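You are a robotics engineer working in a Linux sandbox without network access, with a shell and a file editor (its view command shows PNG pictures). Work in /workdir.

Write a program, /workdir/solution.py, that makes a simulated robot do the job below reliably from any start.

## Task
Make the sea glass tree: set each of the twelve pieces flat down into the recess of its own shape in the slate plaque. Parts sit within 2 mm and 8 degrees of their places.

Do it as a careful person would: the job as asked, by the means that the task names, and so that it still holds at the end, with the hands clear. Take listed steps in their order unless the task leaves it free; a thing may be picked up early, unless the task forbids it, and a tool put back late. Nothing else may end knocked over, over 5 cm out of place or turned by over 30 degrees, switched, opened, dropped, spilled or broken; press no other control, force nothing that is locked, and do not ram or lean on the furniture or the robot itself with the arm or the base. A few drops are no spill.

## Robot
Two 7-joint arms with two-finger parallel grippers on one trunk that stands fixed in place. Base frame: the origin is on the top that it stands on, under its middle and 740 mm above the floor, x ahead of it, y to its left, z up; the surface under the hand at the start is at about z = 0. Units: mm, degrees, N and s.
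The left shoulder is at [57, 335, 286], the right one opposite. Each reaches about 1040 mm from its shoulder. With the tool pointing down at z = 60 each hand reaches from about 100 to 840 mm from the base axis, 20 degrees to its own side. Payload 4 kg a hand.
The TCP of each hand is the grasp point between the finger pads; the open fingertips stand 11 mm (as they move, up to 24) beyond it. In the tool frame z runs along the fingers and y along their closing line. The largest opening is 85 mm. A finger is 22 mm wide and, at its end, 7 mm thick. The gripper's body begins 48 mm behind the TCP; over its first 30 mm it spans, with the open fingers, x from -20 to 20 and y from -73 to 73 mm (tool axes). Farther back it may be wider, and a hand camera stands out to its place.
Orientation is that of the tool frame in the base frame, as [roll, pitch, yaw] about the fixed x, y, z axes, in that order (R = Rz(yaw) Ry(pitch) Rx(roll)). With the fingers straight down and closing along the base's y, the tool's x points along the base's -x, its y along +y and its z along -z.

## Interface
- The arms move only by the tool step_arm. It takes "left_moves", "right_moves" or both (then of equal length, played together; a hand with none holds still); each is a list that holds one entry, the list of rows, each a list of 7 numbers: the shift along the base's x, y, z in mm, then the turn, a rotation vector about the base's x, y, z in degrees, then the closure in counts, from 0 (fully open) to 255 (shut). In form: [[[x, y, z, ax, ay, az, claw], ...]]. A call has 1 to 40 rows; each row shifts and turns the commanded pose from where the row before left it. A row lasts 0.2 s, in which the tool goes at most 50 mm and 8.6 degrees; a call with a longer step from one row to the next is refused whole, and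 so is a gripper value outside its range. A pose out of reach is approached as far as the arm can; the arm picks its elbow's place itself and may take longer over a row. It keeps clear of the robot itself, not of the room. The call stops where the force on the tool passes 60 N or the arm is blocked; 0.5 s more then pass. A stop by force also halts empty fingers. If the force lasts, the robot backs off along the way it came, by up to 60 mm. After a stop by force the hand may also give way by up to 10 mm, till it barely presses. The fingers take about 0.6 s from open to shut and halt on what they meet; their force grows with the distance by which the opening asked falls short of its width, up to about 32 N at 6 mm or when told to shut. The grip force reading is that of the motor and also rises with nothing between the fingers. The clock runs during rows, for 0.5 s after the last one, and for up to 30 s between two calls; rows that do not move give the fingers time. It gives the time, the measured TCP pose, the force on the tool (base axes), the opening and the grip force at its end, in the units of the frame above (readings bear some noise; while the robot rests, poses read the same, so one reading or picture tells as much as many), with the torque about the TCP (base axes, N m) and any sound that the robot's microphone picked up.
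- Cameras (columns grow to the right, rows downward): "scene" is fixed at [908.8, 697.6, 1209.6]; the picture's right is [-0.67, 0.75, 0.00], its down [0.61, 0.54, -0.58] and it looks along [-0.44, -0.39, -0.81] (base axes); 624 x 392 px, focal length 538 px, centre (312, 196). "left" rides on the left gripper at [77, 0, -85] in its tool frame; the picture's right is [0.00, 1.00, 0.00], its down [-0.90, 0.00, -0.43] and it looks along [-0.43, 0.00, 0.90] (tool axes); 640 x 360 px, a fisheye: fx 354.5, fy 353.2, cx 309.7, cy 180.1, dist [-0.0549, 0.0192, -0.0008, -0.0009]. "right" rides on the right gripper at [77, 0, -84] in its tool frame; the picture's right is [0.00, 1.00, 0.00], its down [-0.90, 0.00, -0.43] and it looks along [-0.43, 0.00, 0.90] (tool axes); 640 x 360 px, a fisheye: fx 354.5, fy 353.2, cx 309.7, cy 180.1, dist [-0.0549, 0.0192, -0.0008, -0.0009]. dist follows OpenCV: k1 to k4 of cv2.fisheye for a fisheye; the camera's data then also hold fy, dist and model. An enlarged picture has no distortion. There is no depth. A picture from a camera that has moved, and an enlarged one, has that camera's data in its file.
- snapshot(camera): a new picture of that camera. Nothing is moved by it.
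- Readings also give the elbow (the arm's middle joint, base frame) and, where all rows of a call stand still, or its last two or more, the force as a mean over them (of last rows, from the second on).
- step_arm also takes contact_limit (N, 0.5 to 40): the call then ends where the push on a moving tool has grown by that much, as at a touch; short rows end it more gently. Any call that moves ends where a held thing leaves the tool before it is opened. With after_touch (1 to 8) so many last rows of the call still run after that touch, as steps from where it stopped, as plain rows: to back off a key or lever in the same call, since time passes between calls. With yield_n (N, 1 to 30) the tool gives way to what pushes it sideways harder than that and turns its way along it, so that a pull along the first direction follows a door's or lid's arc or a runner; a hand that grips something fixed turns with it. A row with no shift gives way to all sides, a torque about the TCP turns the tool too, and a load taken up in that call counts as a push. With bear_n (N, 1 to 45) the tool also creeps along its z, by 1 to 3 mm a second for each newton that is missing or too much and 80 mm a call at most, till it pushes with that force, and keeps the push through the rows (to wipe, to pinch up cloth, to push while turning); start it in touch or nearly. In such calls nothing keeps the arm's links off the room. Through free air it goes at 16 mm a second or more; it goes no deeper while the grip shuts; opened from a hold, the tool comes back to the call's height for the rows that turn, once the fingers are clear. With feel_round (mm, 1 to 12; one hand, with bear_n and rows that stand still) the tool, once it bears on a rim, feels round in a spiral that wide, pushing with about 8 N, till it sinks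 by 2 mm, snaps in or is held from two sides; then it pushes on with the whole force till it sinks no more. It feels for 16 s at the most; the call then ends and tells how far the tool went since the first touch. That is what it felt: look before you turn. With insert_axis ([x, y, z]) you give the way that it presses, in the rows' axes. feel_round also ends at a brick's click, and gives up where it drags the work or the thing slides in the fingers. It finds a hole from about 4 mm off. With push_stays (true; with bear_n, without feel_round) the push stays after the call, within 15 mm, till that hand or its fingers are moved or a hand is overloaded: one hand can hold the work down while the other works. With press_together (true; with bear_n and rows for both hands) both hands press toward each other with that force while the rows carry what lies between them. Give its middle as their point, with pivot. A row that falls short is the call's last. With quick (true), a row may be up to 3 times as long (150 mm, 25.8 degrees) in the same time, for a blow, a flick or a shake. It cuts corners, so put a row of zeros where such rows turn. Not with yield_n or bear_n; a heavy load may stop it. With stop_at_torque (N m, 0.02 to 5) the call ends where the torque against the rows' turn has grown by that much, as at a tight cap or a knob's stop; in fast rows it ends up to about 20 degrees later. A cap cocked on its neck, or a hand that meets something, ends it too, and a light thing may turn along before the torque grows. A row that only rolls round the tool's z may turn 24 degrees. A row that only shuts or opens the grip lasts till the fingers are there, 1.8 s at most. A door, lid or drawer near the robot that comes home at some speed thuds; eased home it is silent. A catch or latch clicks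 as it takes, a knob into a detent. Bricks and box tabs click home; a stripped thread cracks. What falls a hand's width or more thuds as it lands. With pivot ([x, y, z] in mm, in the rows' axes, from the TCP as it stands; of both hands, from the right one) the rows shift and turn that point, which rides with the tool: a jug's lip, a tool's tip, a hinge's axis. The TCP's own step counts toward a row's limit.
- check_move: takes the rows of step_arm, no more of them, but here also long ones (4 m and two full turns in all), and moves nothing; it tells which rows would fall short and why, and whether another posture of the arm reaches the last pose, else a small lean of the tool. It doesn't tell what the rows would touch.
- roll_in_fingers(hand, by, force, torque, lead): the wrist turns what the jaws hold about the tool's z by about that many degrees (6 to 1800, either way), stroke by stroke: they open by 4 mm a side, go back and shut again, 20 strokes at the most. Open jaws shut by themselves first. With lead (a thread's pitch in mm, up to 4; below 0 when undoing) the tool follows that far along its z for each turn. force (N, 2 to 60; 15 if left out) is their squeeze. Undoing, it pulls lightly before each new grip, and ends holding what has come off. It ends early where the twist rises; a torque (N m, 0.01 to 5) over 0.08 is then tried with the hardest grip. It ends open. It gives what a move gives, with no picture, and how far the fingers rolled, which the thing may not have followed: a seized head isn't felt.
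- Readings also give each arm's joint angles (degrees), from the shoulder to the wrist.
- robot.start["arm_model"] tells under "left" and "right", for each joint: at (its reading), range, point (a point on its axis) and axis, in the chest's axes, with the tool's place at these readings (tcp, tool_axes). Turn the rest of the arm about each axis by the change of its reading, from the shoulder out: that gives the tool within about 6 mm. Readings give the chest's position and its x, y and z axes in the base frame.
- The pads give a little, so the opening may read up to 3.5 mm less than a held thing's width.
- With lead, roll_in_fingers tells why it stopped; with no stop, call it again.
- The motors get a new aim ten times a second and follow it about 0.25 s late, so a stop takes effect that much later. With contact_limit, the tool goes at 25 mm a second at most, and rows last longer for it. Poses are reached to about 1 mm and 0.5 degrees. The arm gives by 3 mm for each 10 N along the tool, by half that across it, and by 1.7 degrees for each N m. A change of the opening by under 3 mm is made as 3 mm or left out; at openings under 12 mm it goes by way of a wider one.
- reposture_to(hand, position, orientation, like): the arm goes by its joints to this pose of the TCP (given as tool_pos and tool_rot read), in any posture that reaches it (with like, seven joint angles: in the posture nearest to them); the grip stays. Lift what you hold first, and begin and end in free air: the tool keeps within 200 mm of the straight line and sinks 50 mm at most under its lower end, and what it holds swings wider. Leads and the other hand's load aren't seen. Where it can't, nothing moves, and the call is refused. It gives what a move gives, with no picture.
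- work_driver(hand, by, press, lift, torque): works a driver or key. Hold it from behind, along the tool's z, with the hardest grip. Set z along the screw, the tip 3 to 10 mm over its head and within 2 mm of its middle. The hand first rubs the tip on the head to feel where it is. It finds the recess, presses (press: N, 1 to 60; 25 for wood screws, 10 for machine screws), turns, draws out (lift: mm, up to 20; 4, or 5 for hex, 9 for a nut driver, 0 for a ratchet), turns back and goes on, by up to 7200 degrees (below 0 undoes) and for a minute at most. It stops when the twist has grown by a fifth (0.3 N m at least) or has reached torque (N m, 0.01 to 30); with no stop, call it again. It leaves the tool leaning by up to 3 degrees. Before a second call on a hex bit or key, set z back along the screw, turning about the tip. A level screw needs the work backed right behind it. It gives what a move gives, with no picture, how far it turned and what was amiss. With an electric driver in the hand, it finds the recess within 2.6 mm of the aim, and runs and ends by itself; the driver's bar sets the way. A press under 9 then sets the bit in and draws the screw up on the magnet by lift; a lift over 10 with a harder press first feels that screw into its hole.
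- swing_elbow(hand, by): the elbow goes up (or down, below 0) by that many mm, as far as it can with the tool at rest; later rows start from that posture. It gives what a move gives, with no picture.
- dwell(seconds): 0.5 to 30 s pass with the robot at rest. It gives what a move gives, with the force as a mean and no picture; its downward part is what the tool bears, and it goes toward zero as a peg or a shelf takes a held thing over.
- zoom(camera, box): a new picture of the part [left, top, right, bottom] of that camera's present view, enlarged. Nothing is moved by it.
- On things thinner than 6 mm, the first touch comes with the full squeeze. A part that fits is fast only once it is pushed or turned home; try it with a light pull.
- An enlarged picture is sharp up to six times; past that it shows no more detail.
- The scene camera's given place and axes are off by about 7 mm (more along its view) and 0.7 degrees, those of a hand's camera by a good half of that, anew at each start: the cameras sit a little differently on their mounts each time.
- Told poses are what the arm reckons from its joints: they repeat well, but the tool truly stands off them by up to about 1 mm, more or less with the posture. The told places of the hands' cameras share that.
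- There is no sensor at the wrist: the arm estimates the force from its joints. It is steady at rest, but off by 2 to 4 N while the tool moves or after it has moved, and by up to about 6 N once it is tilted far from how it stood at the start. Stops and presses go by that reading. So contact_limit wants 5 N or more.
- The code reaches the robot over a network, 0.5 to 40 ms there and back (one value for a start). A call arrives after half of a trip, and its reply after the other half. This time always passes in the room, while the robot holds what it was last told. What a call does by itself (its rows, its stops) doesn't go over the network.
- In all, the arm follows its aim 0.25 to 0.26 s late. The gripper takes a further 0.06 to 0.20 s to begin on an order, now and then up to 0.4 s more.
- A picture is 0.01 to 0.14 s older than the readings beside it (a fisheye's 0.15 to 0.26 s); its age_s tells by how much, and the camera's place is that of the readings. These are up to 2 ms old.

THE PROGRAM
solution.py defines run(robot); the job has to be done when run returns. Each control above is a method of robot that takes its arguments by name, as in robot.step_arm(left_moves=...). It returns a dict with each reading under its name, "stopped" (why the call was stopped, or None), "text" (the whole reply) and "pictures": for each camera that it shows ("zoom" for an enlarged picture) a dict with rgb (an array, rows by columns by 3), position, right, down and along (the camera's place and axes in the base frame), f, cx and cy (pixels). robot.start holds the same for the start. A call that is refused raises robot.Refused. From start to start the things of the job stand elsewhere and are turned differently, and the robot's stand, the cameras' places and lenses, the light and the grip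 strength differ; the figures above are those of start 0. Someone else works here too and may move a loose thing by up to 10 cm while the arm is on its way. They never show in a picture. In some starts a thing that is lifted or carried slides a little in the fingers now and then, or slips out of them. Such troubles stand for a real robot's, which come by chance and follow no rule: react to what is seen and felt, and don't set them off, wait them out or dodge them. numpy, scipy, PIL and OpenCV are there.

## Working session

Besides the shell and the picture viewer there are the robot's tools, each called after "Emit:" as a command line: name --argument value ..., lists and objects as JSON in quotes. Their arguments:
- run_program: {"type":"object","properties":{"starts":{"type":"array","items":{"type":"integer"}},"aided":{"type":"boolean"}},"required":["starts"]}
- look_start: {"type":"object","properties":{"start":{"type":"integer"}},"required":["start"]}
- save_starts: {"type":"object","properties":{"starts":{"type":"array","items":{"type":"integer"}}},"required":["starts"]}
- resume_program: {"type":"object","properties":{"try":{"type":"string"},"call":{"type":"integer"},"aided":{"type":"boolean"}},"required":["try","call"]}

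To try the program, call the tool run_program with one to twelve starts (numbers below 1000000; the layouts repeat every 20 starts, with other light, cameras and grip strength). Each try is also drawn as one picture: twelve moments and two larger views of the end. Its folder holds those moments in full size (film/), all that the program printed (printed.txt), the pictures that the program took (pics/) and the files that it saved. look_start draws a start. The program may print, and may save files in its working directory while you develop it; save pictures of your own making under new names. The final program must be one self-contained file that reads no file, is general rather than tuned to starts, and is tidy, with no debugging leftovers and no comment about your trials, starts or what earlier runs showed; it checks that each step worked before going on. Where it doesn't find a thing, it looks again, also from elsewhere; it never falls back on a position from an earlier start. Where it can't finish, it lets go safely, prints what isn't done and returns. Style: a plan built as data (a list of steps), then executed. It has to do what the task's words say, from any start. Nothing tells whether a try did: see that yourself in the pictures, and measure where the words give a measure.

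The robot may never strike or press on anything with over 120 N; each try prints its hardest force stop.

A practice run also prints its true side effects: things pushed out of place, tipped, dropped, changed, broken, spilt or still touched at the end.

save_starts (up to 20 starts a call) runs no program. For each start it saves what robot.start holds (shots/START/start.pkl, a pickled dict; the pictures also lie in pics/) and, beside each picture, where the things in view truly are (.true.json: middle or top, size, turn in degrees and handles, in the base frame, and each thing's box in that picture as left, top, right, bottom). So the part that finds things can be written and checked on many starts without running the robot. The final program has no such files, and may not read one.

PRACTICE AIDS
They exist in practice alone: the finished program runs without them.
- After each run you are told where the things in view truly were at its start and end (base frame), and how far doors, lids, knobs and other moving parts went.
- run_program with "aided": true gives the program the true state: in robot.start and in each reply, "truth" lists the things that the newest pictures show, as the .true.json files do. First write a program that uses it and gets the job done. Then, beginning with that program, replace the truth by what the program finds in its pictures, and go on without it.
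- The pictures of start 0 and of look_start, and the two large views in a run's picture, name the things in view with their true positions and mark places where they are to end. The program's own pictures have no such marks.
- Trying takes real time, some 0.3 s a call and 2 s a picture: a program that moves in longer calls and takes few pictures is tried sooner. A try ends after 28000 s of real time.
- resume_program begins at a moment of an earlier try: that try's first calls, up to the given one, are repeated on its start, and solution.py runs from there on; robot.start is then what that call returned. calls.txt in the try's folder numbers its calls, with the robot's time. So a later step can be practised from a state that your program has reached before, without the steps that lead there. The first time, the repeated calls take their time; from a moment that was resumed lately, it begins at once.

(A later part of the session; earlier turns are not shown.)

```bash
cd /workdir && cat src/35_chart.py src/40_arm.py
```

```text
# ---------------------------------------------------------------- searching the table

CELL = 3
GRID = np.stack(np.meshgrid(np.arange(0, 720, CELL), np.arange(-690, 690, CELL), indexing="ij"), -1)


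def chart(view, height):
    """The view's tones as seen from straight above, and where it sees the table."""
    points = np.dstack([GRID, np.full(GRID.shape[:2], height)])
    return tones_of(view.sample(points)), view.sees(points, margin=4)


def blend(layers, seen):
    """The mean of charted layers; its median stands in where nothing is seen."""
    count = np.sum(seen, 0)
    mean = np.sum(np.multiply(layers, seen), 0) / np.maximum(count, 1)
    return np.where(count > 0, mean, np.median(mean[count > 0])).astype(np.float32)


def match_shape(image, layers, yaws, count):
    """The level frames where a pattern best matches; layers are its (polygon, value) pairs."""
    half = int(max(norm(polygon).max() for polygon, _ in layers) / CELL) + 1
    padded = cv2.copyMakeBorder(image, *[half] * 4, cv2.BORDER_CONSTANT, value=float(np.median(image)))
    scores = []
    for yaw in yaws:
        pattern = np.full((2 * half + 1,) * 2, np.nan, np.float32)
        for polygon, value in layers:
            cells = (polygon @ turn(Z, yaw)[:2, :2].T)[:, ::-1] / CELL + half
            cv2.fillConvexPoly(pattern, np.round(cells * 16).astype(np.int32), value, shift=4)
        pattern = np.nan_to_num(pattern - np.nanmean(pattern))
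        scores.append(cv2.matchTemplate(padded, pattern, cv2.TM_CCORR))
    scores, frames = np.array(scores), []
    for _ in range(count):
        which, *cell = np.unravel_index(scores.argmax(), scores.shape)
        place = GRID[tuple(cell)]
        frames.append(flat_pose(*place, 0, yaws[which]))
        scores[:, norm(GRID - place) < 160] = -np.inf
    return frames


def table_cells(warmth):
    """The cells within the hull of the largest cool-toned region."""
    labels = ndimage.label(ndimage.binary_opening(warmth < 0.1, iterations=4))[0]
    cells = np.argwhere(labels == np.bincount(labels[labels > 0]).argmax())
    hull = cv2.convexHull(cells[:, ::-1].astype(np.int32))
    return ndimage.binary_erosion(cv2.fillConvexPoly(np.zeros(warmth.shape, np.uint8), hull, 1), iterations=7)


def spot_furniture(views):
    """The table's cells, a rough frame of the dark plaque and those of the two wooden boards."""
    tones, seen = zip(*(chart(view, PLAQUE_SIZE[2]) for view in views))
    light, red, blue = np.moveaxis(np.array(tones), -1, 0)
    light, warmth = blend(light, seen), blend(np.clip(red - blue, 0, 0.3), seen)
    detail = np.tanh(3 * (light - cv2.GaussianBlur(light, (0, 0), 25 / CELL)))
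    outline = rectangle(PLAQUE_SIZE[0] / 2, PLAQUE_SIZE[1] / 2)
    pattern = [(outline, 0)] + [(piece.recess, 1) for piece in PIECES]
    plaque = match_shape(detail, pattern, np.arange(0, 360, 3), 1)[0]
    outline = rectangle(BOARD_SIZE[0] / 2, BOARD_SIZE[1] / 2)
    pattern = [(inset(outline, -25), 0), (outline, 1)]
    table = table_cells(np.where(np.any(seen, 0), warmth, 1))
    return table, plaque, match_shape(warmth * table, pattern, np.arange(0, 180, 2), 2)


def disc(mm):
    return cv2.getStructuringElement(cv2.MORPH_ELLIPSE, (int(mm / CELL) // 2 * 2 + 1,) * 2)


def spot_colours(views, height):
    """For each colour, a map of how much a patch of a piece's size stands out in it."""
    tones, seen = zip(*(chart(view, height) for view in views))
    maps = {}
    for colour in {piece.colour for piece in PIECES}:
        layers = []
        for layer, visible in zip(tones, seen):
            score = likeness(layer, colour)
            score = np.where(visible, score, np.median(score[visible]))
            score = np.clip(60 + 340 * score, 0, 255).astype(np.uint8)
            ground = cv2.dilate(cv2.medianBlur(score, 75 // CELL // 2 * 2 + 1), disc(48))
            excess = cv2.subtract(cv2.morphologyEx(score, cv2.MORPH_OPEN, disc(10)), ground) / 340
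            layers.append(cv2.GaussianBlur(excess, (0, 0), 6 / CELL))
        strength = blend(np.sqrt(layers), seen) ** 2
        maps[colour] = strength * np.minimum(np.sum(seen, 0) / 2, 1)
    return maps


def peaks(strength, count):
    """The strongest places of a map, a piece's size apart."""
    strength, places = strength.copy(), []
    for _ in range(count):
        cell = np.unravel_index(strength.argmax(), strength.shape)
        places.append(GRID[cell])
        strength[norm(GRID - GRID[cell]) < 30] = 0
    return places


# ---------------------------------------------------------------- arms

SIDES = {"left": 1, "right": -1}
SHOULDER = np.array([60, 330, 286.0])
UPPER_ARM, FOREARM, WRIST_TO_TCP = 420.8, 314.3, 309.5
JOINT_LOW = np.array([-175, -126, -175, 15, -175, -117, -175.0])
JOINT_HIGH = np.array([175, 126, 175, 145, 175, 117, 175.0])
TOOL_DOWN = np.diag([-1.0, 1.0, -1.0])
ROWS_PER_CALL = 40
SHUT, WIDEST = 255, 85.3
TRAVEL_HEIGHT = 75      # of the hand's lowest point: over everything on the table
SWING_HEIGHT = 220      # of the TCP where the arm moves by its joints
TOUCH = 7               # N: the push at which a guarded move ends
PRESS = 8               # N: the push under which a piece is dragged

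# A hand's camera in the tool frame, and its fisheye lens.
MOUNT = pose((77.5, 0, -84.3), np.array([(0, 1, 0), (-0.9025, 0, -0.4307), (-0.4307, 0, 0.9025)]).T)
LENS_FOCAL, LENS_CENTRE, LENS_SIZE = 354.0, np.array([309.7, 180.1]), np.array([640, 360])


def joint_angles(side, tools, swivel=0.0):
    """Joint angles for tool poses with the elbow swivelled from upright; NaN out of reach."""
    sign = SIDES[side]
    rotation = tools[..., :3, :3]
    line = tools[..., :3, 3] - WRIST_TO_TCP * rotation[..., 2] - SHOULDER * (1, sign, 1)
    length, along = norm(line)[..., None], unit(line)
    cos = (UPPER_ARM ** 2 + length ** 2 - FOREARM ** 2) / (2 * UPPER_ARM * length)
    up = unit(Z - along[..., 2:] * along)
    out = np.cos(np.radians(swivel)) * up + np.sin(np.radians(swivel)) * np.cross(along, up)
    upper = unit(cos * along + np.sqrt(np.maximum(1 - cos ** 2, 0)) * out)
    frame, angles = np.eye(3), []
    for link in (upper, unit(line - UPPER_ARM * upper), rotation[..., 2]):
        local = np.einsum("...ji,...j->...i", frame, link)
        angles += [np.degrees(np.arctan2(local[..., 1], local[..., 0])), angle(local, Z)]
        frame = frame @ turn(Z, angles[-2]) @ turn(Y, angles[-1])
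    local = np.einsum("...ji,...j->...i", frame, -rotation[..., 0])
    angles.append(np.degrees(np.arctan2(local[..., 1], local[..., 0])))
    angles = np.stack(angles, -1) * (-sign, 1, sign, 1, sign, 1, sign)
    return np.where(np.abs(cos) < 1, angles, np.nan)


def postures(side, tools):
    """Some postures for each tool pose, and how many degrees each has to spare, up to 25."""
    swivels = (0, -25, 25, -50, 50)
    angles = np.array([joint_angles(side, tools, swivel) for swivel in swivels])
    room = np.nan_to_num(np.minimum(angles - JOINT_LOW, JOINT_HIGH - angles).min(-1), nan=-90)
    return angles, (np.minimum(room, 25).T - np.abs(swivels) / 5).T


def comfort(side, tools):
    return postures(side, tools)[1].max(0)


def leg(start, end, laps=0):
    """Waypoints along a straight line, with so many extra laps about the tool's axis."""
    tip = swing(start[:3, 2], end[:3, 2])
    rest = (turn(tip) @ start[:3, :3]).T @ end[:3, :3]
    roll = yaw_of(rest) + 360 * laps
    count = int(max(np.hypot(norm(tip), roll) / 33, norm((end - start)[:3, 3]) / 135)) + 1
    share = np.arange(1, count + 1) / count
    return list(pose(start[:3, 3] + share[:, None] * (end - start)[:3, 3],
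                     turn(tip, share) @ start[:3, :3] @ turn(Z, roll * share)))


def refined(start, path):
    return np.array([nudged(a, difference(a, b) * share)
                     for a, b in zip([start] + path, path) for share in (0.25, 0.5, 0.75, 1)])


def camera_pose(position, axis, roll):
    """The tool poses that put a hand's camera at these places, looking along these axes."""
    looking_down = turn(Z, roll) @ np.array([(0, 1, 0), (1, 0, 0), (0, 0, -1.0)]).T
    return pose(position, turn(swing(-Z, axis)) @ looking_down) @ inverse(MOUNT)


class Arm:
    """One arm with its gripper and camera."""

    def __init__(self, robot, side):
        self.robot, self.side, self.sign, self.name = robot, side, SIDES[side], side + " arm"
        self.claw = 0
        self.correction = np.eye(4)     # from the camera's told pose to its true one
        self.piece = self.grasp = None  # what the hand holds, and how
        self.home = pose((440, 300 * self.sign, 220), turn(Z, 180) @ TOOL_DOWN)
        self.parking = pose((330, 660 * self.sign, 250), turn(Z, 180 + 50 * self.sign) @ TOOL_DOWN)
        self.read(robot.start)

    def read(self, reply):
        side = self.side
        rotation = Rotation.from_euler("xyz", reply[side + "_tool_rot"], degrees=True)
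        self.tool = pose(reply[side + "_tool_pos"], rotation.as_matrix())
        self.width = reply[side + "_gripper_width"]
        self.joints = np.array(reply[side + "_joint angles"])

    def solids(self):
        return hand_solids(self.tool, self.width)

    def is_parked(self):
        return near(self.tool, self.parking, 20, 15)

    def is_cramped(self):
        """Whether the shoulder is bent over backwards, which leaves the arm little room."""
        return self.joints[1] < -12

    def held_frame(self):
        return self.tool @ inverse(self.grasp.tools[0])

    def look(self, point, span):
        """An enlarged picture of about span mm around a point."""
        local = apply(inverse(self.tool @ MOUNT @ self.correction), [point])[0]
        off_axis = np.radians(angle(local, Z))
        pixel = LENS_CENTRE + LENS_FOCAL * off_axis * (1 - 0.05 * off_axis ** 2) * unit(local[:2])
        return self.zoom(pixel, min(LENS_FOCAL * span / 2 / norm(local), LENS_SIZE[1] / 2))

    def zoom(self, pixel, half):
        pixel = np.clip(pixel, half, LENS_SIZE - half)
        box = np.clip(np.r_[pixel - half, pixel + half], 0, np.tile(LENS_SIZE, 2))
        picture = self.robot.zoom(camera=self.side, box=box.tolist())["pictures"]["zoom"]
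        return View(picture, self.correction, self.solids()[:7])

    def rows(self, path, mm, degrees):
        """Rows from where the tool is through the waypoints, rounded as the controller does."""
        rows, now = [], self.tool
        for end in path:
            change = difference(now, end)
            count = int(np.ceil(max(norm(change[:3]) / mm, norm(change[3:]) / degrees) - 1e-3))
            for left in range(count, 0, -1):
                change = difference(now, end) / left
                change = np.r_[change[:3].round(1), change[3:].round(2)]
                rows.append([*change.tolist(), self.claw])
                now = nudged(now, change)
        return rows

    def still(self, count):
        return [[0.0] * 6 + [self.claw]] * count

    def play(self, rows, **options):
        """Runs rows; tells whether they all ran, without a touch or a block."""
        for first in range(0, len(rows), ROWS_PER_CALL):
            moves = {self.side + "_moves": [rows[first:first + ROWS_PER_CALL]]}
            reply = self.robot.step_arm(**moves, **options)
            self.read(reply)
            if reply["stopped"]:
                return False
        return True

    def follow(self, path, mm=46):
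        """Moves through waypoints and comes to rest."""
        if not (self.play(self.rows(path, mm, 8.4) + self.still(3)) and near(self.tool, path[-1], 6, 3)):
            raise OutOfReach(f"the {self.name} stopped short")

    def settle(self, goal):
        """Moves to a pose nearby and corrects what the arm misses it by."""
        self.follow([goal], mm=20)
        for _ in range(2):
            if not near(self.tool, goal, 0.45, 0.4):
                self.play(self.rows([goal], 20, 8.4) + self.still(1))

    def feel(self, goal):
        """Moves slowly till the goal or a touch; tells how many mm were left to go."""
        way = unit((goal - self.tool)[:3, 3])
        self.play(self.rows([goal], 3, 2) + self.still(1), contact_limit=TOUCH)
        return float((goal - self.tool)[:3, 3] @ way)

    def reaches(self, path):
        try:
            reply = self.robot.check_move(**{self.side + "_moves": [self.rows(path, 2000, 60) or self.still(1)]})
        except self.robot.Refused:
            return False
        return "fall short" not in reply["text"]

    def ways(self, start, end, last_joint=0.0):
        """The two ways round from start to end, the one that spares the last joint first."""

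        def strain(way):
            last = joint_angles(self.side, np.r_[[start], refined(start, way)])[:, 6]
            last = np.unwrap(np.r_[last_joint, last[np.isfinite(last)]], period=360)
            return max(abs(last[-1]), 170) + len(way) / 10

        return sorted(sorted((leg(start, end, laps) for laps in (-1, 0, 1)), key=len)[:2], key=strain)

    def route(self, goal, then, obstacles):
        """Waypoints over the things on the table to a goal, from which the arm can go on
        through the poses in then; None if there are none."""
        boxes = hand_boxes(10, WIDEST)

        def raised(tool):
            return shifted(tool, Z * max(TRAVEL_HEIGHT - lowest(tool, boxes), 0))

        rise, over = raised(self.tool), raised(goal)
        middles = self.ways(rise, over, self.joints[6])
        middles += [way + self.ways(self.home, over)[0] for way in self.ways(rise, self.home, self.joints[6])]
        for middle in middles:
            middle = [raised(tool) for tool in middle]
            own = hand_boxes(self.width, max(self.width, WIDEST - self.claw / 3))
            if (clearance(refined(rise, middle), own, obstacles).min() > 1
                    and self.reaches([rise, *middle, goal, *then])):
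                return [rise, *middle, goal]
        return None

    def swing_over(self, goal):
        """Goes by the joints to high above a goal, into the posture that suits the goal best."""
        here, there = (shifted(tool, Z * max(SWING_HEIGHT - tool[2, 3], 0)) for tool in (self.tool, goal))
        angles, room = postures(self.side, goal)
        if room.max() < 0 or comfort(self.side, there) < 0:
            return
        self.play(self.rows([here], 30, 8) + self.still(1))
        if lowest(self.tool, hand_boxes(10, WIDEST)) < TRAVEL_HEIGHT + 50:
            return
        orientation = Rotation.from_matrix(there[:3, :3]).as_euler("xyz", degrees=True)
        with contextlib.suppress(self.robot.Refused):
            if self.is_cramped():
                self.read(self.robot.swing_elbow(hand=self.side, by=400))
            self.read(self.robot.reposture_to(hand=self.side, position=there[:3, 3].tolist(),
                                              orientation=orientation.tolist(),
                                              like=angles[room.argmax()].tolist()))

    def set_opening(self, width):
        """Sets the opening that the next rows ask for."""
        self.claw = int(np.clip(round((WIDEST - width) * 3), 0, SHUT))

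    def open_to(self, width):
        self.set_opening(width)
        self.play(self.still(4))
```

```bash
cd /workdir && cat src/50_grasps.py src/60_scene.py
```

```text
# ---------------------------------------------------------------- ways to hold a piece


@dataclass
class Grasps:
    """Tool poses in a piece's frame, with the width held and how unsure each hold is."""
    tools: np.ndarray
    widths: np.ndarray
    flaws: np.ndarray

    def __getitem__(self, which):
        which = np.atleast_1d(which)
        return Grasps(self.tools[which], self.widths[which], self.flaws[which])

    def boxes(self, gap):
        """The hand's boxes as its fingers go from the piece to gap mm off it."""
        return hand_boxes(self.widths, self.widths + 2 * gap)


def grasps_at(centre, closing, approach, shift, depth, width, flaws):
    """Grasps whose fingertips go depth beyond a centre, with the pads shifted aside."""
    closing = np.broadcast_to(closing, approach.shape)
    aside = np.cross(closing, approach)
    places = centre + shift[:, None] * aside + (depth - tip_depth(width))[:, None] * approach
    tools = pose(places, np.stack([aside, closing, approach], -1))
    return Grasps(tools, np.full(len(tools), width), flaws)[np.isfinite(flaws)]


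def edge_grasps(piece, closing):
    """Grasps across the piece's rim, the pads closing along this direction in its plane."""
    across = np.cross(closing, Z)
    along, aside = piece.outline @ closing[:2], piece.outline @ across[:2]
    spans = [aside[sign * along > (sign * along).max() - 0.03] for sign in (1, -1)]
    low, high = max(span.min() for span in spans), min(span.max() for span in spans)
    width, middle = np.ptp(along), (low + high) / 2
    skew = np.degrees(np.arctan2(max(low - high, 0), width))
    backing = max(min(middle - span.min(), span.max() - middle) for span in spans)
    flaw = 0.8 * np.clip(1 - backing / 2.5, 0, 1) + (skew / 12) ** 2
    tilt, shift, depth = combinations(range(-180, 180, 15), (-7, -3.5, 0, 3.5, 7), (-0.7, 0.8, 2.2, 4.5, 8))
    approach = turn(closing, tilt) @ -Z
    heights = np.arange(-5.25, 4.8, 0.25)
    covers, offsets = [], []
    for sign in (1, -1):
        line = sign * max(low - high, 0) / 2 * across + heights[:, None] * Z
        sideways = np.abs(np.cross(closing, approach) @ line.T - shift[:, None])
        covered = (sideways < PAD_HALF - 2) & (approach @ line.T < depth[:, None])
        covers.append(0.25 * covered.sum(1))
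        offsets.append((sideways * covered).sum(1) / np.maximum(covered.sum(1), 1))
    cover = np.min(covers, 0)
    flaws = (flaw + 0.45 * np.maximum(5.5 - cover, 0) + 0.03 * np.maximum(8 - cover, 0)
             + (np.max(offsets, 0) / 11) ** 2 + 0.6 * np.abs(approach @ across))
    flaws[(cover < 3) | (skew > 24)] = np.inf
    centre = (along.max() + along.min()) / 2 * closing + middle * across
    return grasps_at(centre, closing, approach, shift, depth, width, flaws)


def face_grasps(piece):
    """Grasps with a pad on each of the piece's faces."""
    points = combinations(range(-30, 31), range(-30, 31), [0]).T
    points = points[piece.solid(np.eye(4)).outside(points) < -2]
    heading, shift, depth = combinations(range(0, 360, 10), (-8, -4, 0, 4, 8), (-6, -3, 0, 3, 7))
    approach = turn(Z, heading) @ X
    covered = ((np.abs(np.cross(Z, approach) @ points.T - shift[:, None]) < PAD_HALF - 1)
               & (approach @ points.T < depth[:, None] - 1))
    area = covered.sum(1)
    flaws = np.maximum(150 - area, 0) / 90 + norm(covered @ points) / np.maximum(area, 1) / 25
    flaws[area < 40] = np.inf
    return grasps_at(np.zeros(3), Z, approach, shift, depth, THICKNESS, flaws)


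def pressing_tools(point):
    """Tool poses with the shut fingertips on a level face near a point, and how unsure each is."""
    leans = np.array([(0, 0, 0), (20, 0, 0), (-20, 0, 0), (0, 20, 0), (0, -20, 0)])
    x, y, yaw, lean = combinations((-5, 0, 5), (-5, 0, 5), range(0, 360, 15), range(len(leans)))
    rotations = turn(Z, yaw) @ TOOL_DOWN @ turn(leans[lean.astype(int)])
    touching = -np.sign(rotations[:, 2].round(2)) * (PAD_HALF - 1, 6, tip_depth(0))
    places = point + at_height(np.c_[x, y], 0) - np.einsum("nij,nj->ni", rotations, touching)
    return pose(places, rotations), np.hypot(x, y) / 4 + (lean > 0)


@functools.lru_cache(maxsize=2)
def all_grasps(piece):
    closings = np.r_[at_height(piece.normals, 0), turn(Z, np.arange(0, 180, 7.5)) @ X]
    parts = [edge_grasps(piece, closing) for closing in closings] + [face_grasps(piece)]
    tools, widths, flaws = (np.concatenate([getattr(part, name) for part in parts])
                            for name in ("tools", "widths", "flaws"))
    return Grasps(np.r_[tools, tools @ flat_pose(0, 0, 0, 180)], np.tile(widths, 2), np.tile(flaws, 2))


# ---------------------------------------------------------------- choosing what to do

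APPROACH_GAP, RELEASE_GAP = 3.0, 2.5    # mm between each pad and the piece
HOVER = 45                              # mm from which a hand looks before it goes in
LAY_COST, HANDOVER_COST, UPSIDE_DOWN_COST = 3.0, 4.0, 9.0
FLIPPED = pose(rotation=turn(X, 180))


def tightness(room):
    return np.where(room < 0.6, np.inf, 0.5 * np.maximum(3 - room, 0))


def strain(ease):
    return np.where(ease < 2, np.inf, ((25 - ease) / 18) ** 2)


def crowding(tools):
    """The cost of coming near the robot's own feet, from which it keeps its hands away."""
    return ((45 - clearance(tools, hand_boxes(30, 50), ROBOT_FEET, 45)) / 25) ** 2


def drop_heights(frame, grasps, level):
    """How far above a resting frame the piece must be let go, for the hand to clear a level."""
    return np.maximum(level + 0.5 - lowest(frame @ grasps.tools, grasps.boxes(RELEASE_GAP)), 0)


def lay_costs(grasps):
    """What it takes to finish by way of laying the piece flat, face up or else face down."""
    up, down = (drop_heights(frame, grasps, -THICKNESS / 2) for frame in (np.eye(4), FLIPPED))
    costs = np.where(up < 3, 0.5 * up, np.where(down < 3, UPSIDE_DOWN_COST + 0.5 * down, np.inf))
    return LAY_COST + costs + np.maximum(0.75 - np.abs(grasps.tools[:, 2, 2]), 0) * 4


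def laying_frame(piece, grasp):
    """How a held piece is let go over the origin: face up, face down, or else as it hangs."""
    for rotation in (np.eye(3), FLIPPED[:3, :3], TOOL_DOWN @ grasp.tools[0, :3, :3].T):
        frame = pose(-Z * (piece.skin @ rotation[2]).min(), rotation)
        drop = drop_heights(frame, grasp, 0)[0]
        if drop < 3:
            break
    return shifted(frame, Z * drop)


class Scene:
    """Where things are, and what moves that leaves open."""

    def __init__(self):
        self.table = self.plaque = None
        self.boards = []
        self.loose = {}
        self.seated = set()

    def seat_of(self, piece):
        return self.plaque @ piece.seat

    def supports(self):
        return [TABLE, slab(self.plaque, PLAQUE_SIZE)] + [slab(board, BOARD_SIZE) for board in self.boards]

    def pieces(self, skip=None):
        frames = {**self.loose, **{piece: self.seat_of(piece) for piece in self.seated}}
        return [piece.solid(frame) for piece, frame in frames.items() if piece is not skip]

    def obstacles(self, skip=None):
        return self.supports() + ROBOT_FEET + self.pieces(skip)

    def in_recess(self, views, piece):
        """Whether views from several sides show a piece flat on the floor of its recess."""
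        seat = self.seat_of(piece)
        fit = fit_piece(views, piece, seat, self.supports()[1:2] + self.pieces(piece), reaches=(2, 1.5, 1.2, 1.2))
        off = difference(seat, fit.frame)
        return (fit.error < PASSABLE and norm(off[:2]) < 2.5 and abs(off[2]) < 1.6
                and norm(off[3:5]) < 4 and abs(off[5]) < 7)

    def pick_costs(self, arm, piece, grasps, frame):
        tools = frame @ grasps.tools
        costs = grasps.flaws + (angle(tools[:, :3, 2], -Z) / 50) ** 2
        costs[lowest(tools, grasps.boxes(APPROACH_GAP)) < 1] = np.inf
        left = np.flatnonzero(costs < 6)
        costs[costs >= 6] = np.inf
        costs[left] += tightness(clearance(tools[left], grasps[left].boxes(APPROACH_GAP), self.obstacles(piece), 3))
        left = np.flatnonzero(np.isfinite(costs))
        if len(left):
            ends = [tools[left], backed(tools[left], HOVER), shifted(tools[left], Z * HOVER)]
            costs[left] += strain(np.min([comfort(arm.side, end) for end in ends], 0)) + crowding(tools[left])
        return costs

    def seat_costs(self, arm, piece, grasps):
        frame = self.seat_of(piece)
        drops = drop_heights(frame, grasps, PLAQUE_SIZE[2])
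        costs = np.where(drops < 2.6, 1.5 * grasps.flaws + 0.4 * drops, np.inf)
        left = np.flatnonzero(np.isfinite(costs))
        if len(left):
            tools = shifted(frame @ grasps.tools[left], drops[left, None] * Z)
            others = self.supports()[2:] + ROBOT_FEET + self.pieces(piece)
            costs[left] += 0.5 * tightness(clearance(tools, grasps[left].boxes(RELEASE_GAP), others, 3) + 0.5)
            costs[left] += strain(np.minimum(comfort(arm.side, tools), comfort(arm.side, shifted(tools, Z * HOVER))))
            costs[left] += crowding(tools)
        return costs

    def takings(self, arm, piece):
        """The grasps with which an arm could take a piece over and go on, with their costs."""
        grasps = all_grasps(piece)
        grasps = grasps[(grasps.tools[:, 2, 2] < -0.8) & (grasps.flaws < 2.2)]
        costs = grasps.flaws + np.minimum(self.seat_costs(arm, piece, grasps), lay_costs(grasps))
        order = np.argsort(costs)[:700]
        return grasps[order], costs[order]

    @staticmethod
    def handovers(grasp, takings, takings_costs):
        """The cost of each taking from a hand that holds the piece by this grasp."""
        giver = hand_solids(grasp.tools[0], grasp.widths[0], RELEASE_GAP)
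        room = clearance(takings.tools, takings.boxes(APPROACH_GAP), giver, 4)
        return HANDOVER_COST + grasp.flaws[0] + takings_costs + tightness(room - 0.5)

    def best_pick(self, arms, piece, shunned):
        """The arm and grasp with which a loose piece gets home at the least cost, and that cost."""
        grasps = all_grasps(piece)
        best = (np.inf, None, None)
        options = []
        for arm, other in (arms, arms[::-1]):
            costs = self.pick_costs(arm, piece, grasps, self.loose[piece])
            costs += 0.002 * np.maximum(-arm.sign * (self.loose[piece] - self.plaque)[1, 3], 0)
            for side, tool in shunned:
                alike = np.abs(grasps.tools - tool)[:, :3, :3].max((1, 2)) < 0.3
                costs += alike * (2.0 if side == arm.side else 1.0)
            left = np.flatnonzero(np.isfinite(costs))
            if len(left):
                totals = costs[left] + np.minimum(self.seat_costs(arm, piece, grasps[left]), lay_costs(grasps[left]))
                best = min(best, (totals.min(), arm, grasps[left[totals.argmin()]]), key=lambda b: b[0])
                options += [(costs[i] + grasps.flaws[i], arm, other, i) for i in left]
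        takings = functools.cache(lambda arm: self.takings(arm, piece))
        for cost, arm, other, i in sorted(options, key=lambda option: option[0])[:240]:
            if cost + HANDOVER_COST >= best[0]:
                break
            theirs, costs = takings(other)
            worth = cost + HANDOVER_COST + costs < best[0]
            if worth.any():
                total = cost - grasps.flaws[i] + self.handovers(grasps[i], theirs[worth], costs[worth]).min()
                best = min(best, (total, arm, grasps[i]), key=lambda b: b[0])
        return best

    def free_slides(self, piece):
        """Shifts by which a loose piece can slide without meeting anything or leaving its support."""
        frame, obstacles = self.loose[piece], self.obstacles(piece)
        skin = apply(shifted(frame, 2 * Z), piece.skin)

        def room(shift):
            return min(solid.outside(skin + shift).min() for solid in obstacles)

        least, level, slides = min(room(0), 1.5) - 0.2, level_at(frame[:3, 3], obstacles[:4]), []
        for way in turn(Z, np.arange(0, 360, 15) + yaw_of(self.plaque)) @ X:
            for distance in range(3, 151, 3):
                place = frame[:3, 3] + (distance + 8) * way
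                if (room(distance * way) < least or level_at(place, obstacles[:4]) != level
                        or not self.table[norm(GRID - place[:2]) < CELL].any()):
                    break
                if distance in (6, 12, 24, 48, 96, 150):
                    slides.append(distance * way)
        return slides

    def best_drag(self, arms, piece):
        """The arm, the tool pose on top of a piece and the shift that best bare it to the fingers."""
        frame, obstacles = self.loose[piece], self.obstacles(piece)
        grasps, slides = all_grasps(piece), self.free_slides(piece)
        worth = [min(self.pick_costs(arm, piece, grasps, shifted(frame, slide)).min(initial=8) for arm in arms)
                 + norm(slide) / 100 for slide in slides]
        tools, flaws = pressing_tools(np.r_[frame[:2, 3], apply(frame, piece.skin)[:, 2].max()])
        for i in np.argsort(worth)[:12]:
            ways = [shifted(tools, share * slides[i]) for share in np.linspace(0, 1, 5)]
            room = np.min([clearance(way, hand_boxes(0, 0), obstacles, 3) for way in ways], 0)
            costs = np.array([flaws + tightness(room) + strain(comfort(arm.side, backed(tools, HOVER)))
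                              + strain(comfort(arm.side, ways[-1])) for arm in arms])
            if np.isfinite(costs.min()):
                arm, tool = np.unravel_index(costs.argmin(), costs.shape)
                return arms[arm], piece, tools[tool], slides[i]
        return None

    def free_spots(self, arm):
        """Frames in which the held piece could be let go on a board, the best first."""
        x, y, yaw = combinations(range(-50, 51, 25), range(-80, 81, 20), range(0, 360, 20))
        spots = pose(at_height(np.c_[x, y], BOARD_SIZE[2]), turn(Z, yaw))
        spots = np.concatenate([board @ spots for board in self.boards]) @ laying_frame(arm.piece, arm.grasp)
        tools = spots @ arm.grasp.tools[0]
        costs = (strain(comfort(arm.side, tools)) + norm(spots[:, :2, 3] - (380, 120 * arm.sign)) / 200
                 + np.nan_to_num(np.abs(joint_angles(arm.side, tools)[:, 6] - arm.joints[6])) / 200)
        for solid in self.pieces(arm.piece):
            away = norm(spots[:, :3, 3] - solid.middle)
            costs += np.where(away < 54, np.inf, np.maximum(80 - away, 0) / 12)
        costs += tightness(clearance(tools, arm.grasp.boxes(APPROACH_GAP), ROBOT_FEET + self.pieces(arm.piece)))
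        return [spots[i] for i in np.argsort(costs)[:60:6] if np.isfinite(costs[i])]


def meeting_frames(giver, taker, taking):
    """Frames of the piece in which the two hands could meet, the best first."""
    places = combinations((400, 480), (-70, 0, 70), (170, 250)).T
    frames = pose(places[:, None], TRIAL_ROTATIONS).reshape(-1, 4, 4)
    gives, takes = frames @ giver.grasp.tools[0], frames @ taking.tools[0]
    apart = (takes - gives)[:, 1, 2] * giver.sign
    boxes = hand_boxes(10, 60)
    left = np.flatnonzero((apart > 0.8) & (np.maximum(gives[:, 2, 2], takes[:, 2, 2]) < 0.3)
                          & (np.minimum(lowest(gives, boxes), lowest(takes, boxes)) > TRAVEL_HEIGHT))
    frames, gives, takes = frames[left], gives[left], takes[left]
    costs = frames[:, 2, 3] / 400 - 0.5 * apart[left]
    for arm, tools in ((giver, gives), (taker, takes)):
        costs += strain(np.minimum(comfort(arm.side, tools), comfort(arm.side, backed(tools, 2 * HOVER))) - 3)
        costs += np.nan_to_num(np.abs(joint_angles(arm.side, tools)[:, [2, 4, 6]]) / (150, 200, 400), nan=9).sum(1)
    return [frames[i] for i in np.argsort(costs)[:40:5] if np.isfinite(costs[i])]


def viewpoints(arm, point, solids, distance):
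    """Tool poses from which the arm's camera sees a point, the directions they look from,
    and what each costs."""
    tilt, heading, roll, aiming = combinations((14, 38), range(0, 360, 30), range(0, 360, 30), (0.45, 1))
    sights = turn(Z, heading) @ turn(Y, tilt) @ Z
    axes = unit(-aiming[:, None] * sights - (1 - aiming[:, None]) * Z)
    tools = camera_pose(point + distance * sights, axes, roll)
    costs = 2 * strain(comfort(arm.side, tools) - 4)
    costs[np.sum(sights * (tools @ MOUNT)[:, :3, 1], 1) < -0.05] = np.inf
    costs[clearance(tools, hand_boxes(10, WIDEST), solids, 25) < 25] = np.inf
    for solid in solids:
        costs += 3 * np.array([solid.hides(point[None], point + distance * sight)[0] for sight in sights])
    usable = np.isfinite(costs)
    return tools[usable], sights[usable], costs[usable]
```

```bash
cd /workdir && cat src/70_job.py
```

```text
# ---------------------------------------------------------------- the job

# Where the left camera is put to search the table, what it looks at, and its roll.
STATIONS = (((170, 150, 440), (290, 150, 0), 0), ((330, -20, 420), (330, 130, 0), 90),
            ((500, 300, 440), (390, 300, 0), 180))
FURTHER_STATIONS = (((400, 560, 420), (330, 440, 0), 180), ((330, 330, 400), (170, 360, 0), 180),
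                    ((300, 60, 400), (160, 60, 0), 180), ((450, 200, 400), (560, 200, 0), 0))
CLOSE_UP = 235      # mm from which a piece is looked at
STEPS_PER_PIECE, ROUNDS = 20, 6


@dataclass
class Step:
    """A method of the job, and what it is called with."""
    action: str
    arguments: tuple = ()

    def __str__(self):
        names = [argument.name for argument in self.arguments if isinstance(argument, (Arm, Piece))]
        return self.action.replace("_", " ") + (f" ({', '.join(names)})" if names else "")


class Job:
    def __init__(self, robot):
        self.arms = [Arm(robot, side) for side in SIDES]
        self.refusal = robot.Refused
        self.scene = Scene()
        self.reviewed = False                               # all pieces were seen in their recesses
        self.sightings = []                                 # (colour, point) not yet looked at closely
        self.last_seen = {}                                 # where each piece was last known to be
        self.shunned = {piece: [] for piece in PIECES}      # grasps that have failed

    def attempt(self, step):
        """Carries out a step; tells whether it worked."""
        try:
            getattr(self, step.action)(*step.arguments)
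            return True
        except (Trouble, self.refusal) as trouble:
            print(f"{step}: {trouble}")
        for arm in self.arms:
            self.notice_loss(arm)
        return False

    # ------------------------------------------------------------ moving

    def other(self, arm):
        return self.arms[arm is self.arms[0]]

    def travel(self, arm, goal, then=(), alone=True):
        """Takes a hand to a goal; unless they are to meet, the other hand gives way first."""
        if alone:
            self.park(self.other(arm))
        obstacles = ROBOT_FEET + self.other(arm).solids()
        for via in (None, goal, arm.home):
            if via is not None:
                arm.swing_over(via)
            path = arm.route(goal, then, obstacles)
            if path is not None:
                try:
                    arm.follow(path)
                finally:
                    self.check_grip(arm)
                if via is not None or not arm.is_cramped():
                    return
        raise OutOfReach(f"the {arm.name} finds no way to {goal[:3, 3].round()}")

    def park(self, arm):
        if not arm.is_parked():
            self.travel(arm, arm.parking, alone=False)

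    def first_reached(self, arm, goals):
        """Travels to the first of some (goal, then) that can be reached; tells which."""
        for i, (goal, then) in enumerate(goals):
            try:
                self.travel(arm, goal, then)
                return i
            except OutOfReach:
                continue
        raise OutOfReach(f"the {arm.name} reaches none of its poses")

    # ------------------------------------------------------------ looking

    def tour(self, stations):
        """Wide views from these stations and their mirror images, with the arm that took each."""
        views = []
        for arm in sorted(self.arms, key=Arm.is_parked):
            if arm.piece is None:
                arm.set_opening(WIDEST)
            for position, target, roll in stations:
                position, target = (np.multiply(point, (1, arm.sign, 1)) for point in (position, target))
                try:
                    self.travel(arm, camera_pose(position, target - position, roll * arm.sign))
                except OutOfReach:
                    continue
                for column in (190, 430):
                    views.append((arm, arm.zoom(np.array([column, 180]), 180)))
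                    views[-1][1].screens += ROBOT_FEET + self.other(arm).solids()
        if len(views) < 4:
            raise Trouble("the arms reach too few places to look from")
        return views

    def survey(self):
        """Finds the plaque and the boards, and notes where things of the pieces' colours show."""
        scene = self.scene
        tour = self.tour(STATIONS)
        views = [view for _, view in tour]
        scene.table, plaque, boards = spot_furniture(views)
        if scene.plaque is None:
            scene.plaque = self.calibrate(plaque)
            for arm, view in tour:
                view.camera = view.told @ arm.correction
        else:
            self.relocate(plaque)
        scene.boards = [fit_board(views, board).frame for board in boards]
        self.note_colours(views)

    def calibrate(self, plaque):
        """Finds how each camera sits on its hand, from all-round views of the plaque."""
        sights = []
        for arm in self.arms[::-1]:
            for _ in zip(range(7), self.circle(arm, plaque[:3, 3], 315, turning=True)):
                view = arm.look(plaque[:3, 3], 270)
                rough = fit_plaque([view], plaque, PIECES, reaches=(10, 8, 5, 3))
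                fit = fit_plaque([view], rough.frame, PIECES, freedom=FREE)
                if fit.error < PASSABLE and fit.seen > 0.5:
                    sights.append((arm, view.told, inverse(view.told) @ fit.frame))
                if sum(sight[0] is arm for sight in sights) == 4:
                    break
        if any(sum(sight[0] is arm for sight in sights) < 2 for arm in self.arms):
            raise Trouble("the plaque is not where it seemed to be")

        def unpack(values):
            corrections = {arm: nudged(np.eye(4), values[6 * i:6 * i + 6]) for i, arm in enumerate(self.arms)}
            return corrections, nudged(plaque, (*values[12:14], 0, 0, 0, values[14]))

        def misfits(values):
            corrections, frame = unpack(values)
            errors = [difference(frame, told @ corrections[arm] @ seen) for arm, told, seen in sights]
            return np.r_[np.ravel(np.divide(errors, (0.4, 0.4, 0.4, 0.15, 0.15, 0.08))),
                         values[:12] / np.tile((4, 4, 4, 0.5, 0.5, 0.5), 2)]

        corrections, plaque = unpack(least_squares(misfits, np.zeros(15), loss="soft_l1", f_scale=2).x)
        for arm in self.arms:
            arm.correction = corrections[arm]
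        return plaque

    def relocate(self, plaque):
        """Measures the plaque again from close by, and notes its place if it has moved."""
        scene, middle = self.scene, plaque[:3, 3]
        arm = self.looker(middle)
        views = [arm.look(middle, 270) for _ in zip(range(3), self.circle(arm, middle, 315))]
        fit = fit_plaque(views, plaque, PIECES, scene.seated, reaches=(8, 5, 3, 2, 1.5))
        if fit.seen > 0.4 and not near(fit.frame, scene.plaque, 1.5, 0.6):
            scene.plaque = fit.frame

    def note_colours(self, views, wary=True):
        """Notes where the missing pieces' colours show; if wary, not in the tinted recesses."""
        scene = self.scene
        ground = np.dstack([GRID, np.zeros(GRID.shape[:2])])
        weight = scene.table * np.where(wary & (scene.supports()[1].outside(ground) < 0), 0.12, 1)
        for solid in scene.pieces():
            weight[norm(GRID - solid.middle[:2]) < 24] = 0
        self.sightings = []
        for colour, strength in spot_colours(views, 20).items():
            count = sum(piece.colour == colour for piece in self.missing())
            places = peaks(strength * weight, count + (3 if wary else 7))
            self.sightings += [(colour, np.r_[place, 20.0]) for place in places]

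    def missing(self):
        known = {*self.scene.loose, *self.scene.seated, *(arm.piece for arm in self.arms)}
        return [piece for piece in PIECES if piece not in known]

    def circle(self, arm, point, distance, turning=False):
        """Takes the camera round a point, to as new a direction as can be had at each yield."""
        if arm.piece is None:
            arm.set_opening(WIDEST)
        tools, sights, costs = viewpoints(arm, point, ROBOT_FEET + [TABLE], distance)
        last_joints = np.nan_to_num(joint_angles(arm.side, tools)[:, 6])
        while np.isfinite(costs).any():
            effort = np.maximum(norm(tools[:, :3, 3] - arm.tool[:3, 3]) / 230, np.abs(last_joints - arm.joints[6]) / 42)
            effort = np.maximum(effort, angle(tools[:, :3, 2], arm.tool[:3, 2]) / 42)
            best = np.argmin(costs + effort * (0.3 if turning else 0.7))
            costs[best] = np.inf
            try:
                self.travel(arm, tools[best])
            except OutOfReach:
                costs += 3 * (np.abs(tools - tools[best])[:, :3, :3].max((1, 2)) < 0.6)
                continue
            costs += np.maximum(60 - angle(sights, sights[best]), 0) / 6
            if turning:
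                costs += np.maximum(100 - np.abs(last_joints - last_joints[best]), 0) / 12
            yield

    def looker(self, point):
        """The arm that is best placed to look at a point."""

        def merit(arm):
            choice = len(viewpoints(arm, point, ROBOT_FEET + [TABLE], CLOSE_UP)[0])
            own_side = arm.sign * (point - self.scene.plaque[:3, 3])[1]
            return min(choice, 90) + 0.1 * own_side - 8 * arm.is_parked()

        return max(self.arms, key=merit)

    def inspect(self, colour, point):
        """Looks closely at a point for a missing piece of this colour, and notes how it lies."""
        scene, arm = self.scene, self.looker(point)
        pieces = [piece for piece in self.missing() if piece.colour == colour]
        views, best = [], None
        for _ in zip(range(6), self.circle(arm, point, CLOSE_UP)):
            views.append(arm.look(point, 100))
            if len(views) < 3:
                continue
            for piece in pieces:
                if norm((scene.seat_of(piece)[:3, 3] - point)[:2]) < 20 and scene.in_recess(views, piece):
                    scene.seated.add(piece)
                    return
            fits = recognise(views, pieces, point, scene.supports(), scene.pieces())
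            fits = [fit for fit in fits if all(solid.outside(fit.frame[:3, 3]) > 0 for solid in scene.pieces())]
            if not fits or (len(views) > 3 and fits[0].doubt > 0.45):
                return
            best, *others = fits
            rivals = [fit.doubt for fit in others
                      if fit.piece is not best.piece or not near(fit.frame, best.frame, 3, 12)]
            if best.error < SURE and 1.25 * best.doubt < min(rivals, default=1):
                break
        if best and best.error < PASSABLE:
            scene.loose[best.piece] = best.frame

    def identify(self):
        """Looks closely at the sightings, the strongest of each colour first."""
        while True:
            wanted = [piece.colour for piece in self.missing()]
            batch = [sighting for colour in set(wanted) for sighting in
                     [s for s in self.sightings if s[0] == colour][:wanted.count(colour)]]
            if not batch:
                return
            self.sightings = [s for s in self.sightings if not any(s is taken for taken in batch)]
            sign = -1 if self.arms[1].is_parked() else 1
            for colour, point in sorted(batch, key=lambda sighting: sign * sighting[1][1]):
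                self.inspect(colour, point)

    def find(self, piece):
        """Looks for a piece: where it last was, then all over the table, then from elsewhere."""
        if piece in self.last_seen:
            self.inspect(piece.colour, self.last_seen.pop(piece))
        if piece in self.missing():
            self.survey()
            self.identify()
        if piece in self.missing():
            self.note_colours([view for _, view in self.tour(STATIONS + FURTHER_STATIONS)], wary=False)
            self.identify()
        if piece in self.missing():
            raise Trouble("it is nowhere to be seen")

    def lose(self, piece, point):
        self.scene.loose.pop(piece, None)
        self.scene.seated.discard(piece)
        self.last_seen[piece] = np.r_[point[:2], 20.0]

    def notice_loss(self, arm):
        """Tells whether a held piece has left the fingers, and notes where."""
        lost = arm.piece is not None and arm.width < 6
        if lost:
            self.lose(arm.piece, arm.tool[:3, 3])
            arm.piece = None
        return lost

    def check_grip(self, arm):
        if self.notice_loss(arm):
            raise Trouble("it has slipped out of the fingers")

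    def measure_grip(self, arm, view=None):
        """Finds how the piece sits in the fingers."""
        self.check_grip(arm)
        piece, expected = arm.piece, arm.held_frame()
        view = view or arm.look(expected[:3, 3], 70)
        freedom = np.kron(np.eye(2), arm.tool[:3, :3]) * (3, 0.3, 0.35, 0.3, 1.5, 6)
        fit = fit_piece([view], piece, expected, freedom=freedom)
        if fit.error > SURE:
            normal, aside = expected[:3, 2], arm.tool[:3, 0]
            loosely = np.kron(np.eye(2), arm.tool[:3, :3]) * (4, 0.5, 2, 2, 10, 10)
            others = [fit_piece([view], piece, nudged(expected, np.r_[shift * aside, spin * normal]), freedom=loosely)
                      for shift, spin in combinations((-4, 0, 4), (-24, -12, 0, 12, 24)).T]
            fit = min([fit] + others, key=lambda other: other.error * (1 if other is fit else 1.3))
        if fit.error > PASSABLE:
            raise Trouble("it is not seen clearly in the fingers")
        arm.grasp = Grasps((inverse(fit.frame) @ arm.tool)[None], np.array([arm.width + 0.2]), arm.grasp.flaws)

    def review(self):
        """Looks at the seated pieces from three sides; any doubtful one is looked at closely."""
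        scene = self.scene
        arm = self.looker(scene.plaque[:3, 3])
        seats = {piece: scene.seat_of(piece) for piece in scene.seated}
        views = {piece: [] for piece in seats}
        for _ in zip(range(3), self.circle(arm, scene.plaque[:3, 3], 380)):
            for piece, seat in seats.items():
                views[piece].append(arm.look(seat[:3, 3], 80))
        for piece, seat in seats.items():
            if not scene.in_recess(views[piece], piece):
                self.lose(piece, seat[:3, 3])
                self.inspect(piece.colour, self.last_seen.pop(piece))
        self.reviewed = len(scene.seated) == len(PIECES)

    # ------------------------------------------------------------ handling

    def close_on(self, arm, piece, grasp):
        arm.open_to(0)
        if not -9 < arm.width - grasp.widths[0] < 3:
            arm.open_to(max(arm.width, grasp.widths[0]) + 2 * APPROACH_GAP)
            raise Trouble("the fingers did not close on it as planned")
        arm.piece, arm.grasp = piece, grasp

    def let_go(self, arm):
        """Opens the fingers a little and draws the hand back."""
        arm.piece = None
        arm.open_to(arm.width + 0.5 + 2 * RELEASE_GAP)
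        arm.follow([backed(arm.tool, 12), backed(arm.tool, HOVER)])

    def pick(self, arm, piece, grasp):
        scene = self.scene
        frame, obstacles = scene.loose[piece], scene.obstacles(piece)
        tool = frame @ grasp.tools[0]
        self.shunned[piece].append((arm.side, grasp.tools[0]))
        gap = next((gap for gap in (6, 5, 4) if clearance(tool[None], grasp.boxes(gap), obstacles)[0] > 2.5), APPROACH_GAP)
        arm.set_opening(grasp.widths[0] + 2 * gap)
        self.travel(arm, backed(tool, HOVER), [tool, shifted(tool, Z * HOVER)])
        freedom = RESTING if abs(frame[2, 2]) > 0.9995 else np.array([2, 2, 0.3, 0.5, 0.5, 3])
        fit = fit_piece([arm.look(frame[:3, 3], 75)], piece, frame, obstacles[1:], freedom=freedom)
        self.lose(piece, frame[:3, 3])
        if fit.error > PASSABLE or not near(fit.frame, frame, 4, 8):
            raise Trouble("it no longer lies as it did")
        tool = fit.frame @ grasp.tools[0]
        reach = tip_depth(grasp.widths[0]) - apply(inverse(grasp.tools[0]), piece.skin)[:, 2].min()
        arm.settle(backed(tool, min(reach + 4, 20)))
        try:
            if arm.feel(tool) > 2.5:
                raise Trouble("a finger met something on the way down")
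            self.close_on(arm, piece, grasp)
        except Trouble:
            arm.follow([backed(arm.tool, HOVER)])
            raise
        arm.follow([shifted(arm.tool, Z * 8), shifted(arm.tool, Z * HOVER)], mm=20)
        self.measure_grip(arm)

    def drag(self, arm, piece, tool, slide):
        """Slides a piece into the open under the shut fingertips."""
        frame = self.scene.loose[piece]
        arm.set_opening(0)
        self.travel(arm, backed(tool, HOVER), [tool, shifted(tool, slide)])
        arm.settle(backed(tool, 5))
        self.lose(piece, frame[:3, 3] + slide)
        self.shunned[piece].clear()
        if arm.feel(backed(tool, -4)) < 6:
            arm.play(arm.still(3) + arm.rows([shifted(arm.tool, slide)], 3, 2) + arm.still(2), bear_n=PRESS)
        arm.follow([backed(arm.tool, HOVER)])

    def seat(self, arm):
        """Sets the held piece into its recess, looking at both before each try."""
        scene, piece = self.scene, arm.piece
        goal = scene.seat_of(piece) @ arm.grasp.tools[0]
        self.travel(arm, shifted(goal, Z * HOVER), [goal])
        for aside in ((0, 0), (0, 0), (1.3, 0), (-1.3, 0), (0, 1.3), (0, -1.3)):
            view = arm.look((scene.seat_of(piece) + arm.held_frame())[:3, 3] / 2, 115)
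            self.measure_grip(arm, view)
            if not np.isfinite(scene.seat_costs(arm, piece, arm.grasp)[0]):
                raise Trouble("it has shifted in the fingers")
            empty = [other for other in PIECES if other not in scene.seated]
            plaque = fit_plaque([view], scene.plaque, empty, solids=scene.pieces() + [piece.solid(arm.held_frame())],
                                freedom=np.array([3, 3, 0.5, 0.05, 0.05, 0.5]))
            seat = plaque.frame @ piece.seat
            if plaque.error > PASSABLE or not near(seat, scene.seat_of(piece), 4, 2):
                self.empty_hands()
                self.survey()
                raise Trouble("the plaque is not seen where it was")
            drop = drop_heights(seat, arm.grasp, PLAQUE_SIZE[2])[0]
            goal = shifted(seat @ arm.grasp.tools[0], (*aside, max(drop, 0.3)))
            rim = PLAQUE_SIZE[2] - RECESS_FLOOR - max(drop, 0.3)
            arm.settle(shifted(goal, Z * (rim + 2.5)))
            if arm.feel(goal) < rim - 2.4:
                break
            arm.follow([shifted(goal, Z * HOVER)])
        else:
            raise Trouble("it does not go into its recess")
        self.check_grip(arm)
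        self.let_go(arm)
        fit = fit_piece([arm.look(seat[:3, 3], 70)], piece, seat, scene.supports()[1:2] + scene.pieces(), freedom=LEVEL)
        if fit.error < SURE and near(fit.frame, seat, 1.8, 6):
            scene.seated.add(piece)
        else:
            self.lose(piece, seat[:3, 3])

    def lay_down(self, arm):
        """Lays the held piece on a free part of a board."""
        piece, spots = arm.piece, self.scene.free_spots(arm)
        goals = [shifted(spot @ arm.grasp.tools[0], 0.4 * Z) for spot in spots]
        best = self.first_reached(arm, [(shifted(goal, 14 * Z), [goal]) for goal in goals])
        arm.feel(goals[best])
        self.lose(piece, spots[best][:3, 3])
        self.let_go(arm)
        resting = resting_pose(piece, spots[best], self.scene.supports())
        if resting is not None:
            view = arm.look(resting[:3, 3], 75)
            fit = fit_piece([view], piece, resting, self.scene.pieces(), freedom=RESTING)
            if fit.error < SURE:
                self.scene.loose[piece] = fit.frame

    def lower(self, arm):
        """Lowers the held piece right where it is till it touches, and lets go."""
        arm.feel(shifted(arm.tool, -Z * arm.tool[2, 3]))
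        self.lose(arm.piece, arm.tool[:3, 3])
        self.let_go(arm)

    def hand_over(self, giver, taking):
        """Passes the held piece to the other hand, which takes it from its upper side."""
        taker, piece = self.other(giver), giver.piece
        frames = meeting_frames(giver, taker, taking)
        taker.set_opening(taking.widths[0] + 2 * APPROACH_GAP)
        for frame in frames:
            give, take = frame @ giver.grasp.tools[0], frame @ taking.tools[0]
            try:
                self.travel(giver, give, [backed(give, 2 * HOVER)])
                self.travel(taker, backed(take, 2 * HOVER), [take], alone=False)
                break
            except OutOfReach:
                continue
        else:
            raise Trouble("the hands find no way to meet")
        try:
            self.measure_grip(giver)
            frame = giver.held_frame()
            taker.follow([backed(frame @ taking.tools[0], HOVER)])
            fit = fit_piece([taker.look(frame[:3, 3], 75)], piece, frame, giver.solids()[:7],
                            freedom=np.array([1, 1, 1, 0.5, 0.5, 0.5]))
            if fit.error > PASSABLE or not near(fit.frame, frame, 5, 6):
                raise Trouble("the other hand does not see it clearly")
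            take = fit.frame @ taking.tools[0]
            taker.settle(backed(take, 16))
            if taker.feel(take) > 2:
                raise Trouble("the other hand met something on its way")
            self.close_on(taker, piece, taking)
        except Trouble:
            taker.follow([backed(taker.tool, 2 * HOVER)])
            raise
        self.let_go(giver)
        giver.follow([backed(giver.tool, HOVER)])
        self.measure_grip(taker)

    # ------------------------------------------------------------ deciding

    def next_step(self, piece, failed):
        """The step that brings a piece nearer to its recess, sparing those that have just failed."""
        scene = self.scene
        arm = next((arm for arm in self.arms if arm.piece is piece), None)
        if arm is None and piece not in scene.loose:
            return Step("find", (piece,))
        if arm is None:
            _, arm, grasp = scene.best_pick(self.arms, piece, self.shunned[piece])
            if arm:
                return Step("pick", (arm, piece, grasp))
            drag = scene.best_drag(self.arms, piece)
            return drag and Step("drag", drag)
        options = [(scene.seat_costs(arm, piece, arm.grasp)[0] - 1, Step("seat", (arm,))),
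                   (min(lay_costs(arm.grasp)[0], 30), Step("lay_down", (arm,)))]
        if options[0][0] > HANDOVER_COST:
            takings, costs = scene.takings(self.other(arm), piece)
            costs = scene.handovers(arm.grasp, takings, costs)
            options.append((costs.min(), Step("hand_over", (arm, takings[costs.argmin()]))))
        return min(options, key=lambda option: option[0] + 5 * failed.count(option[1].action))[1]

    def place(self, piece):
        """Brings one piece into its recess, by as many steps as that takes."""
        failed = []
        for _ in range(STEPS_PER_PIECE):
            if piece in self.scene.seated or "find" in failed or len(failed) > 3:
                break
            step = self.next_step(piece, failed)
            if step is None:
                raise Trouble("the fingers cannot get at it")
            failed = [] if self.attempt(step) else failed + [step.action]
        self.empty_hands()

    def empty_hands(self):
        for arm in self.arms:
            for action in ("lay_down", "lay_down", "lower"):
                if arm.piece is not None:
                    self.attempt(Step(action, (arm,)))

    def plan(self):
        """The steps that are still to do; the pieces that lie face up go first."""
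        scene = self.scene
        if not scene.boards:
            return [Step("survey"), Step("identify")]

        def order(piece):
            frame = scene.loose.get(piece, FLIPPED)
            return frame[2, 2] < 0.99, frame[1, 3]

        pieces = sorted((piece for piece in PIECES if piece not in scene.seated), key=order)
        return [Step("place", (piece,)) for piece in pieces] + [Step("review")] * (not self.reviewed)


def run(robot):
    job = Job(robot)
    for _ in range(ROUNDS):
        for step in job.plan():
            job.attempt(step)
    for step in [Step("empty_hands")] + [Step("park", (arm,)) for arm in job.arms]:
        job.attempt(step)
    undone = [piece.name for piece in PIECES if piece not in job.scene.seated]
    if undone:
        print("Not in its recess: " + ", ".join(undone))
    elif not job.reviewed:
        print("All twelve pieces were set in, but the last check of them is not done.")
    else:
        print("All twelve pieces sit in their recesses.")
```

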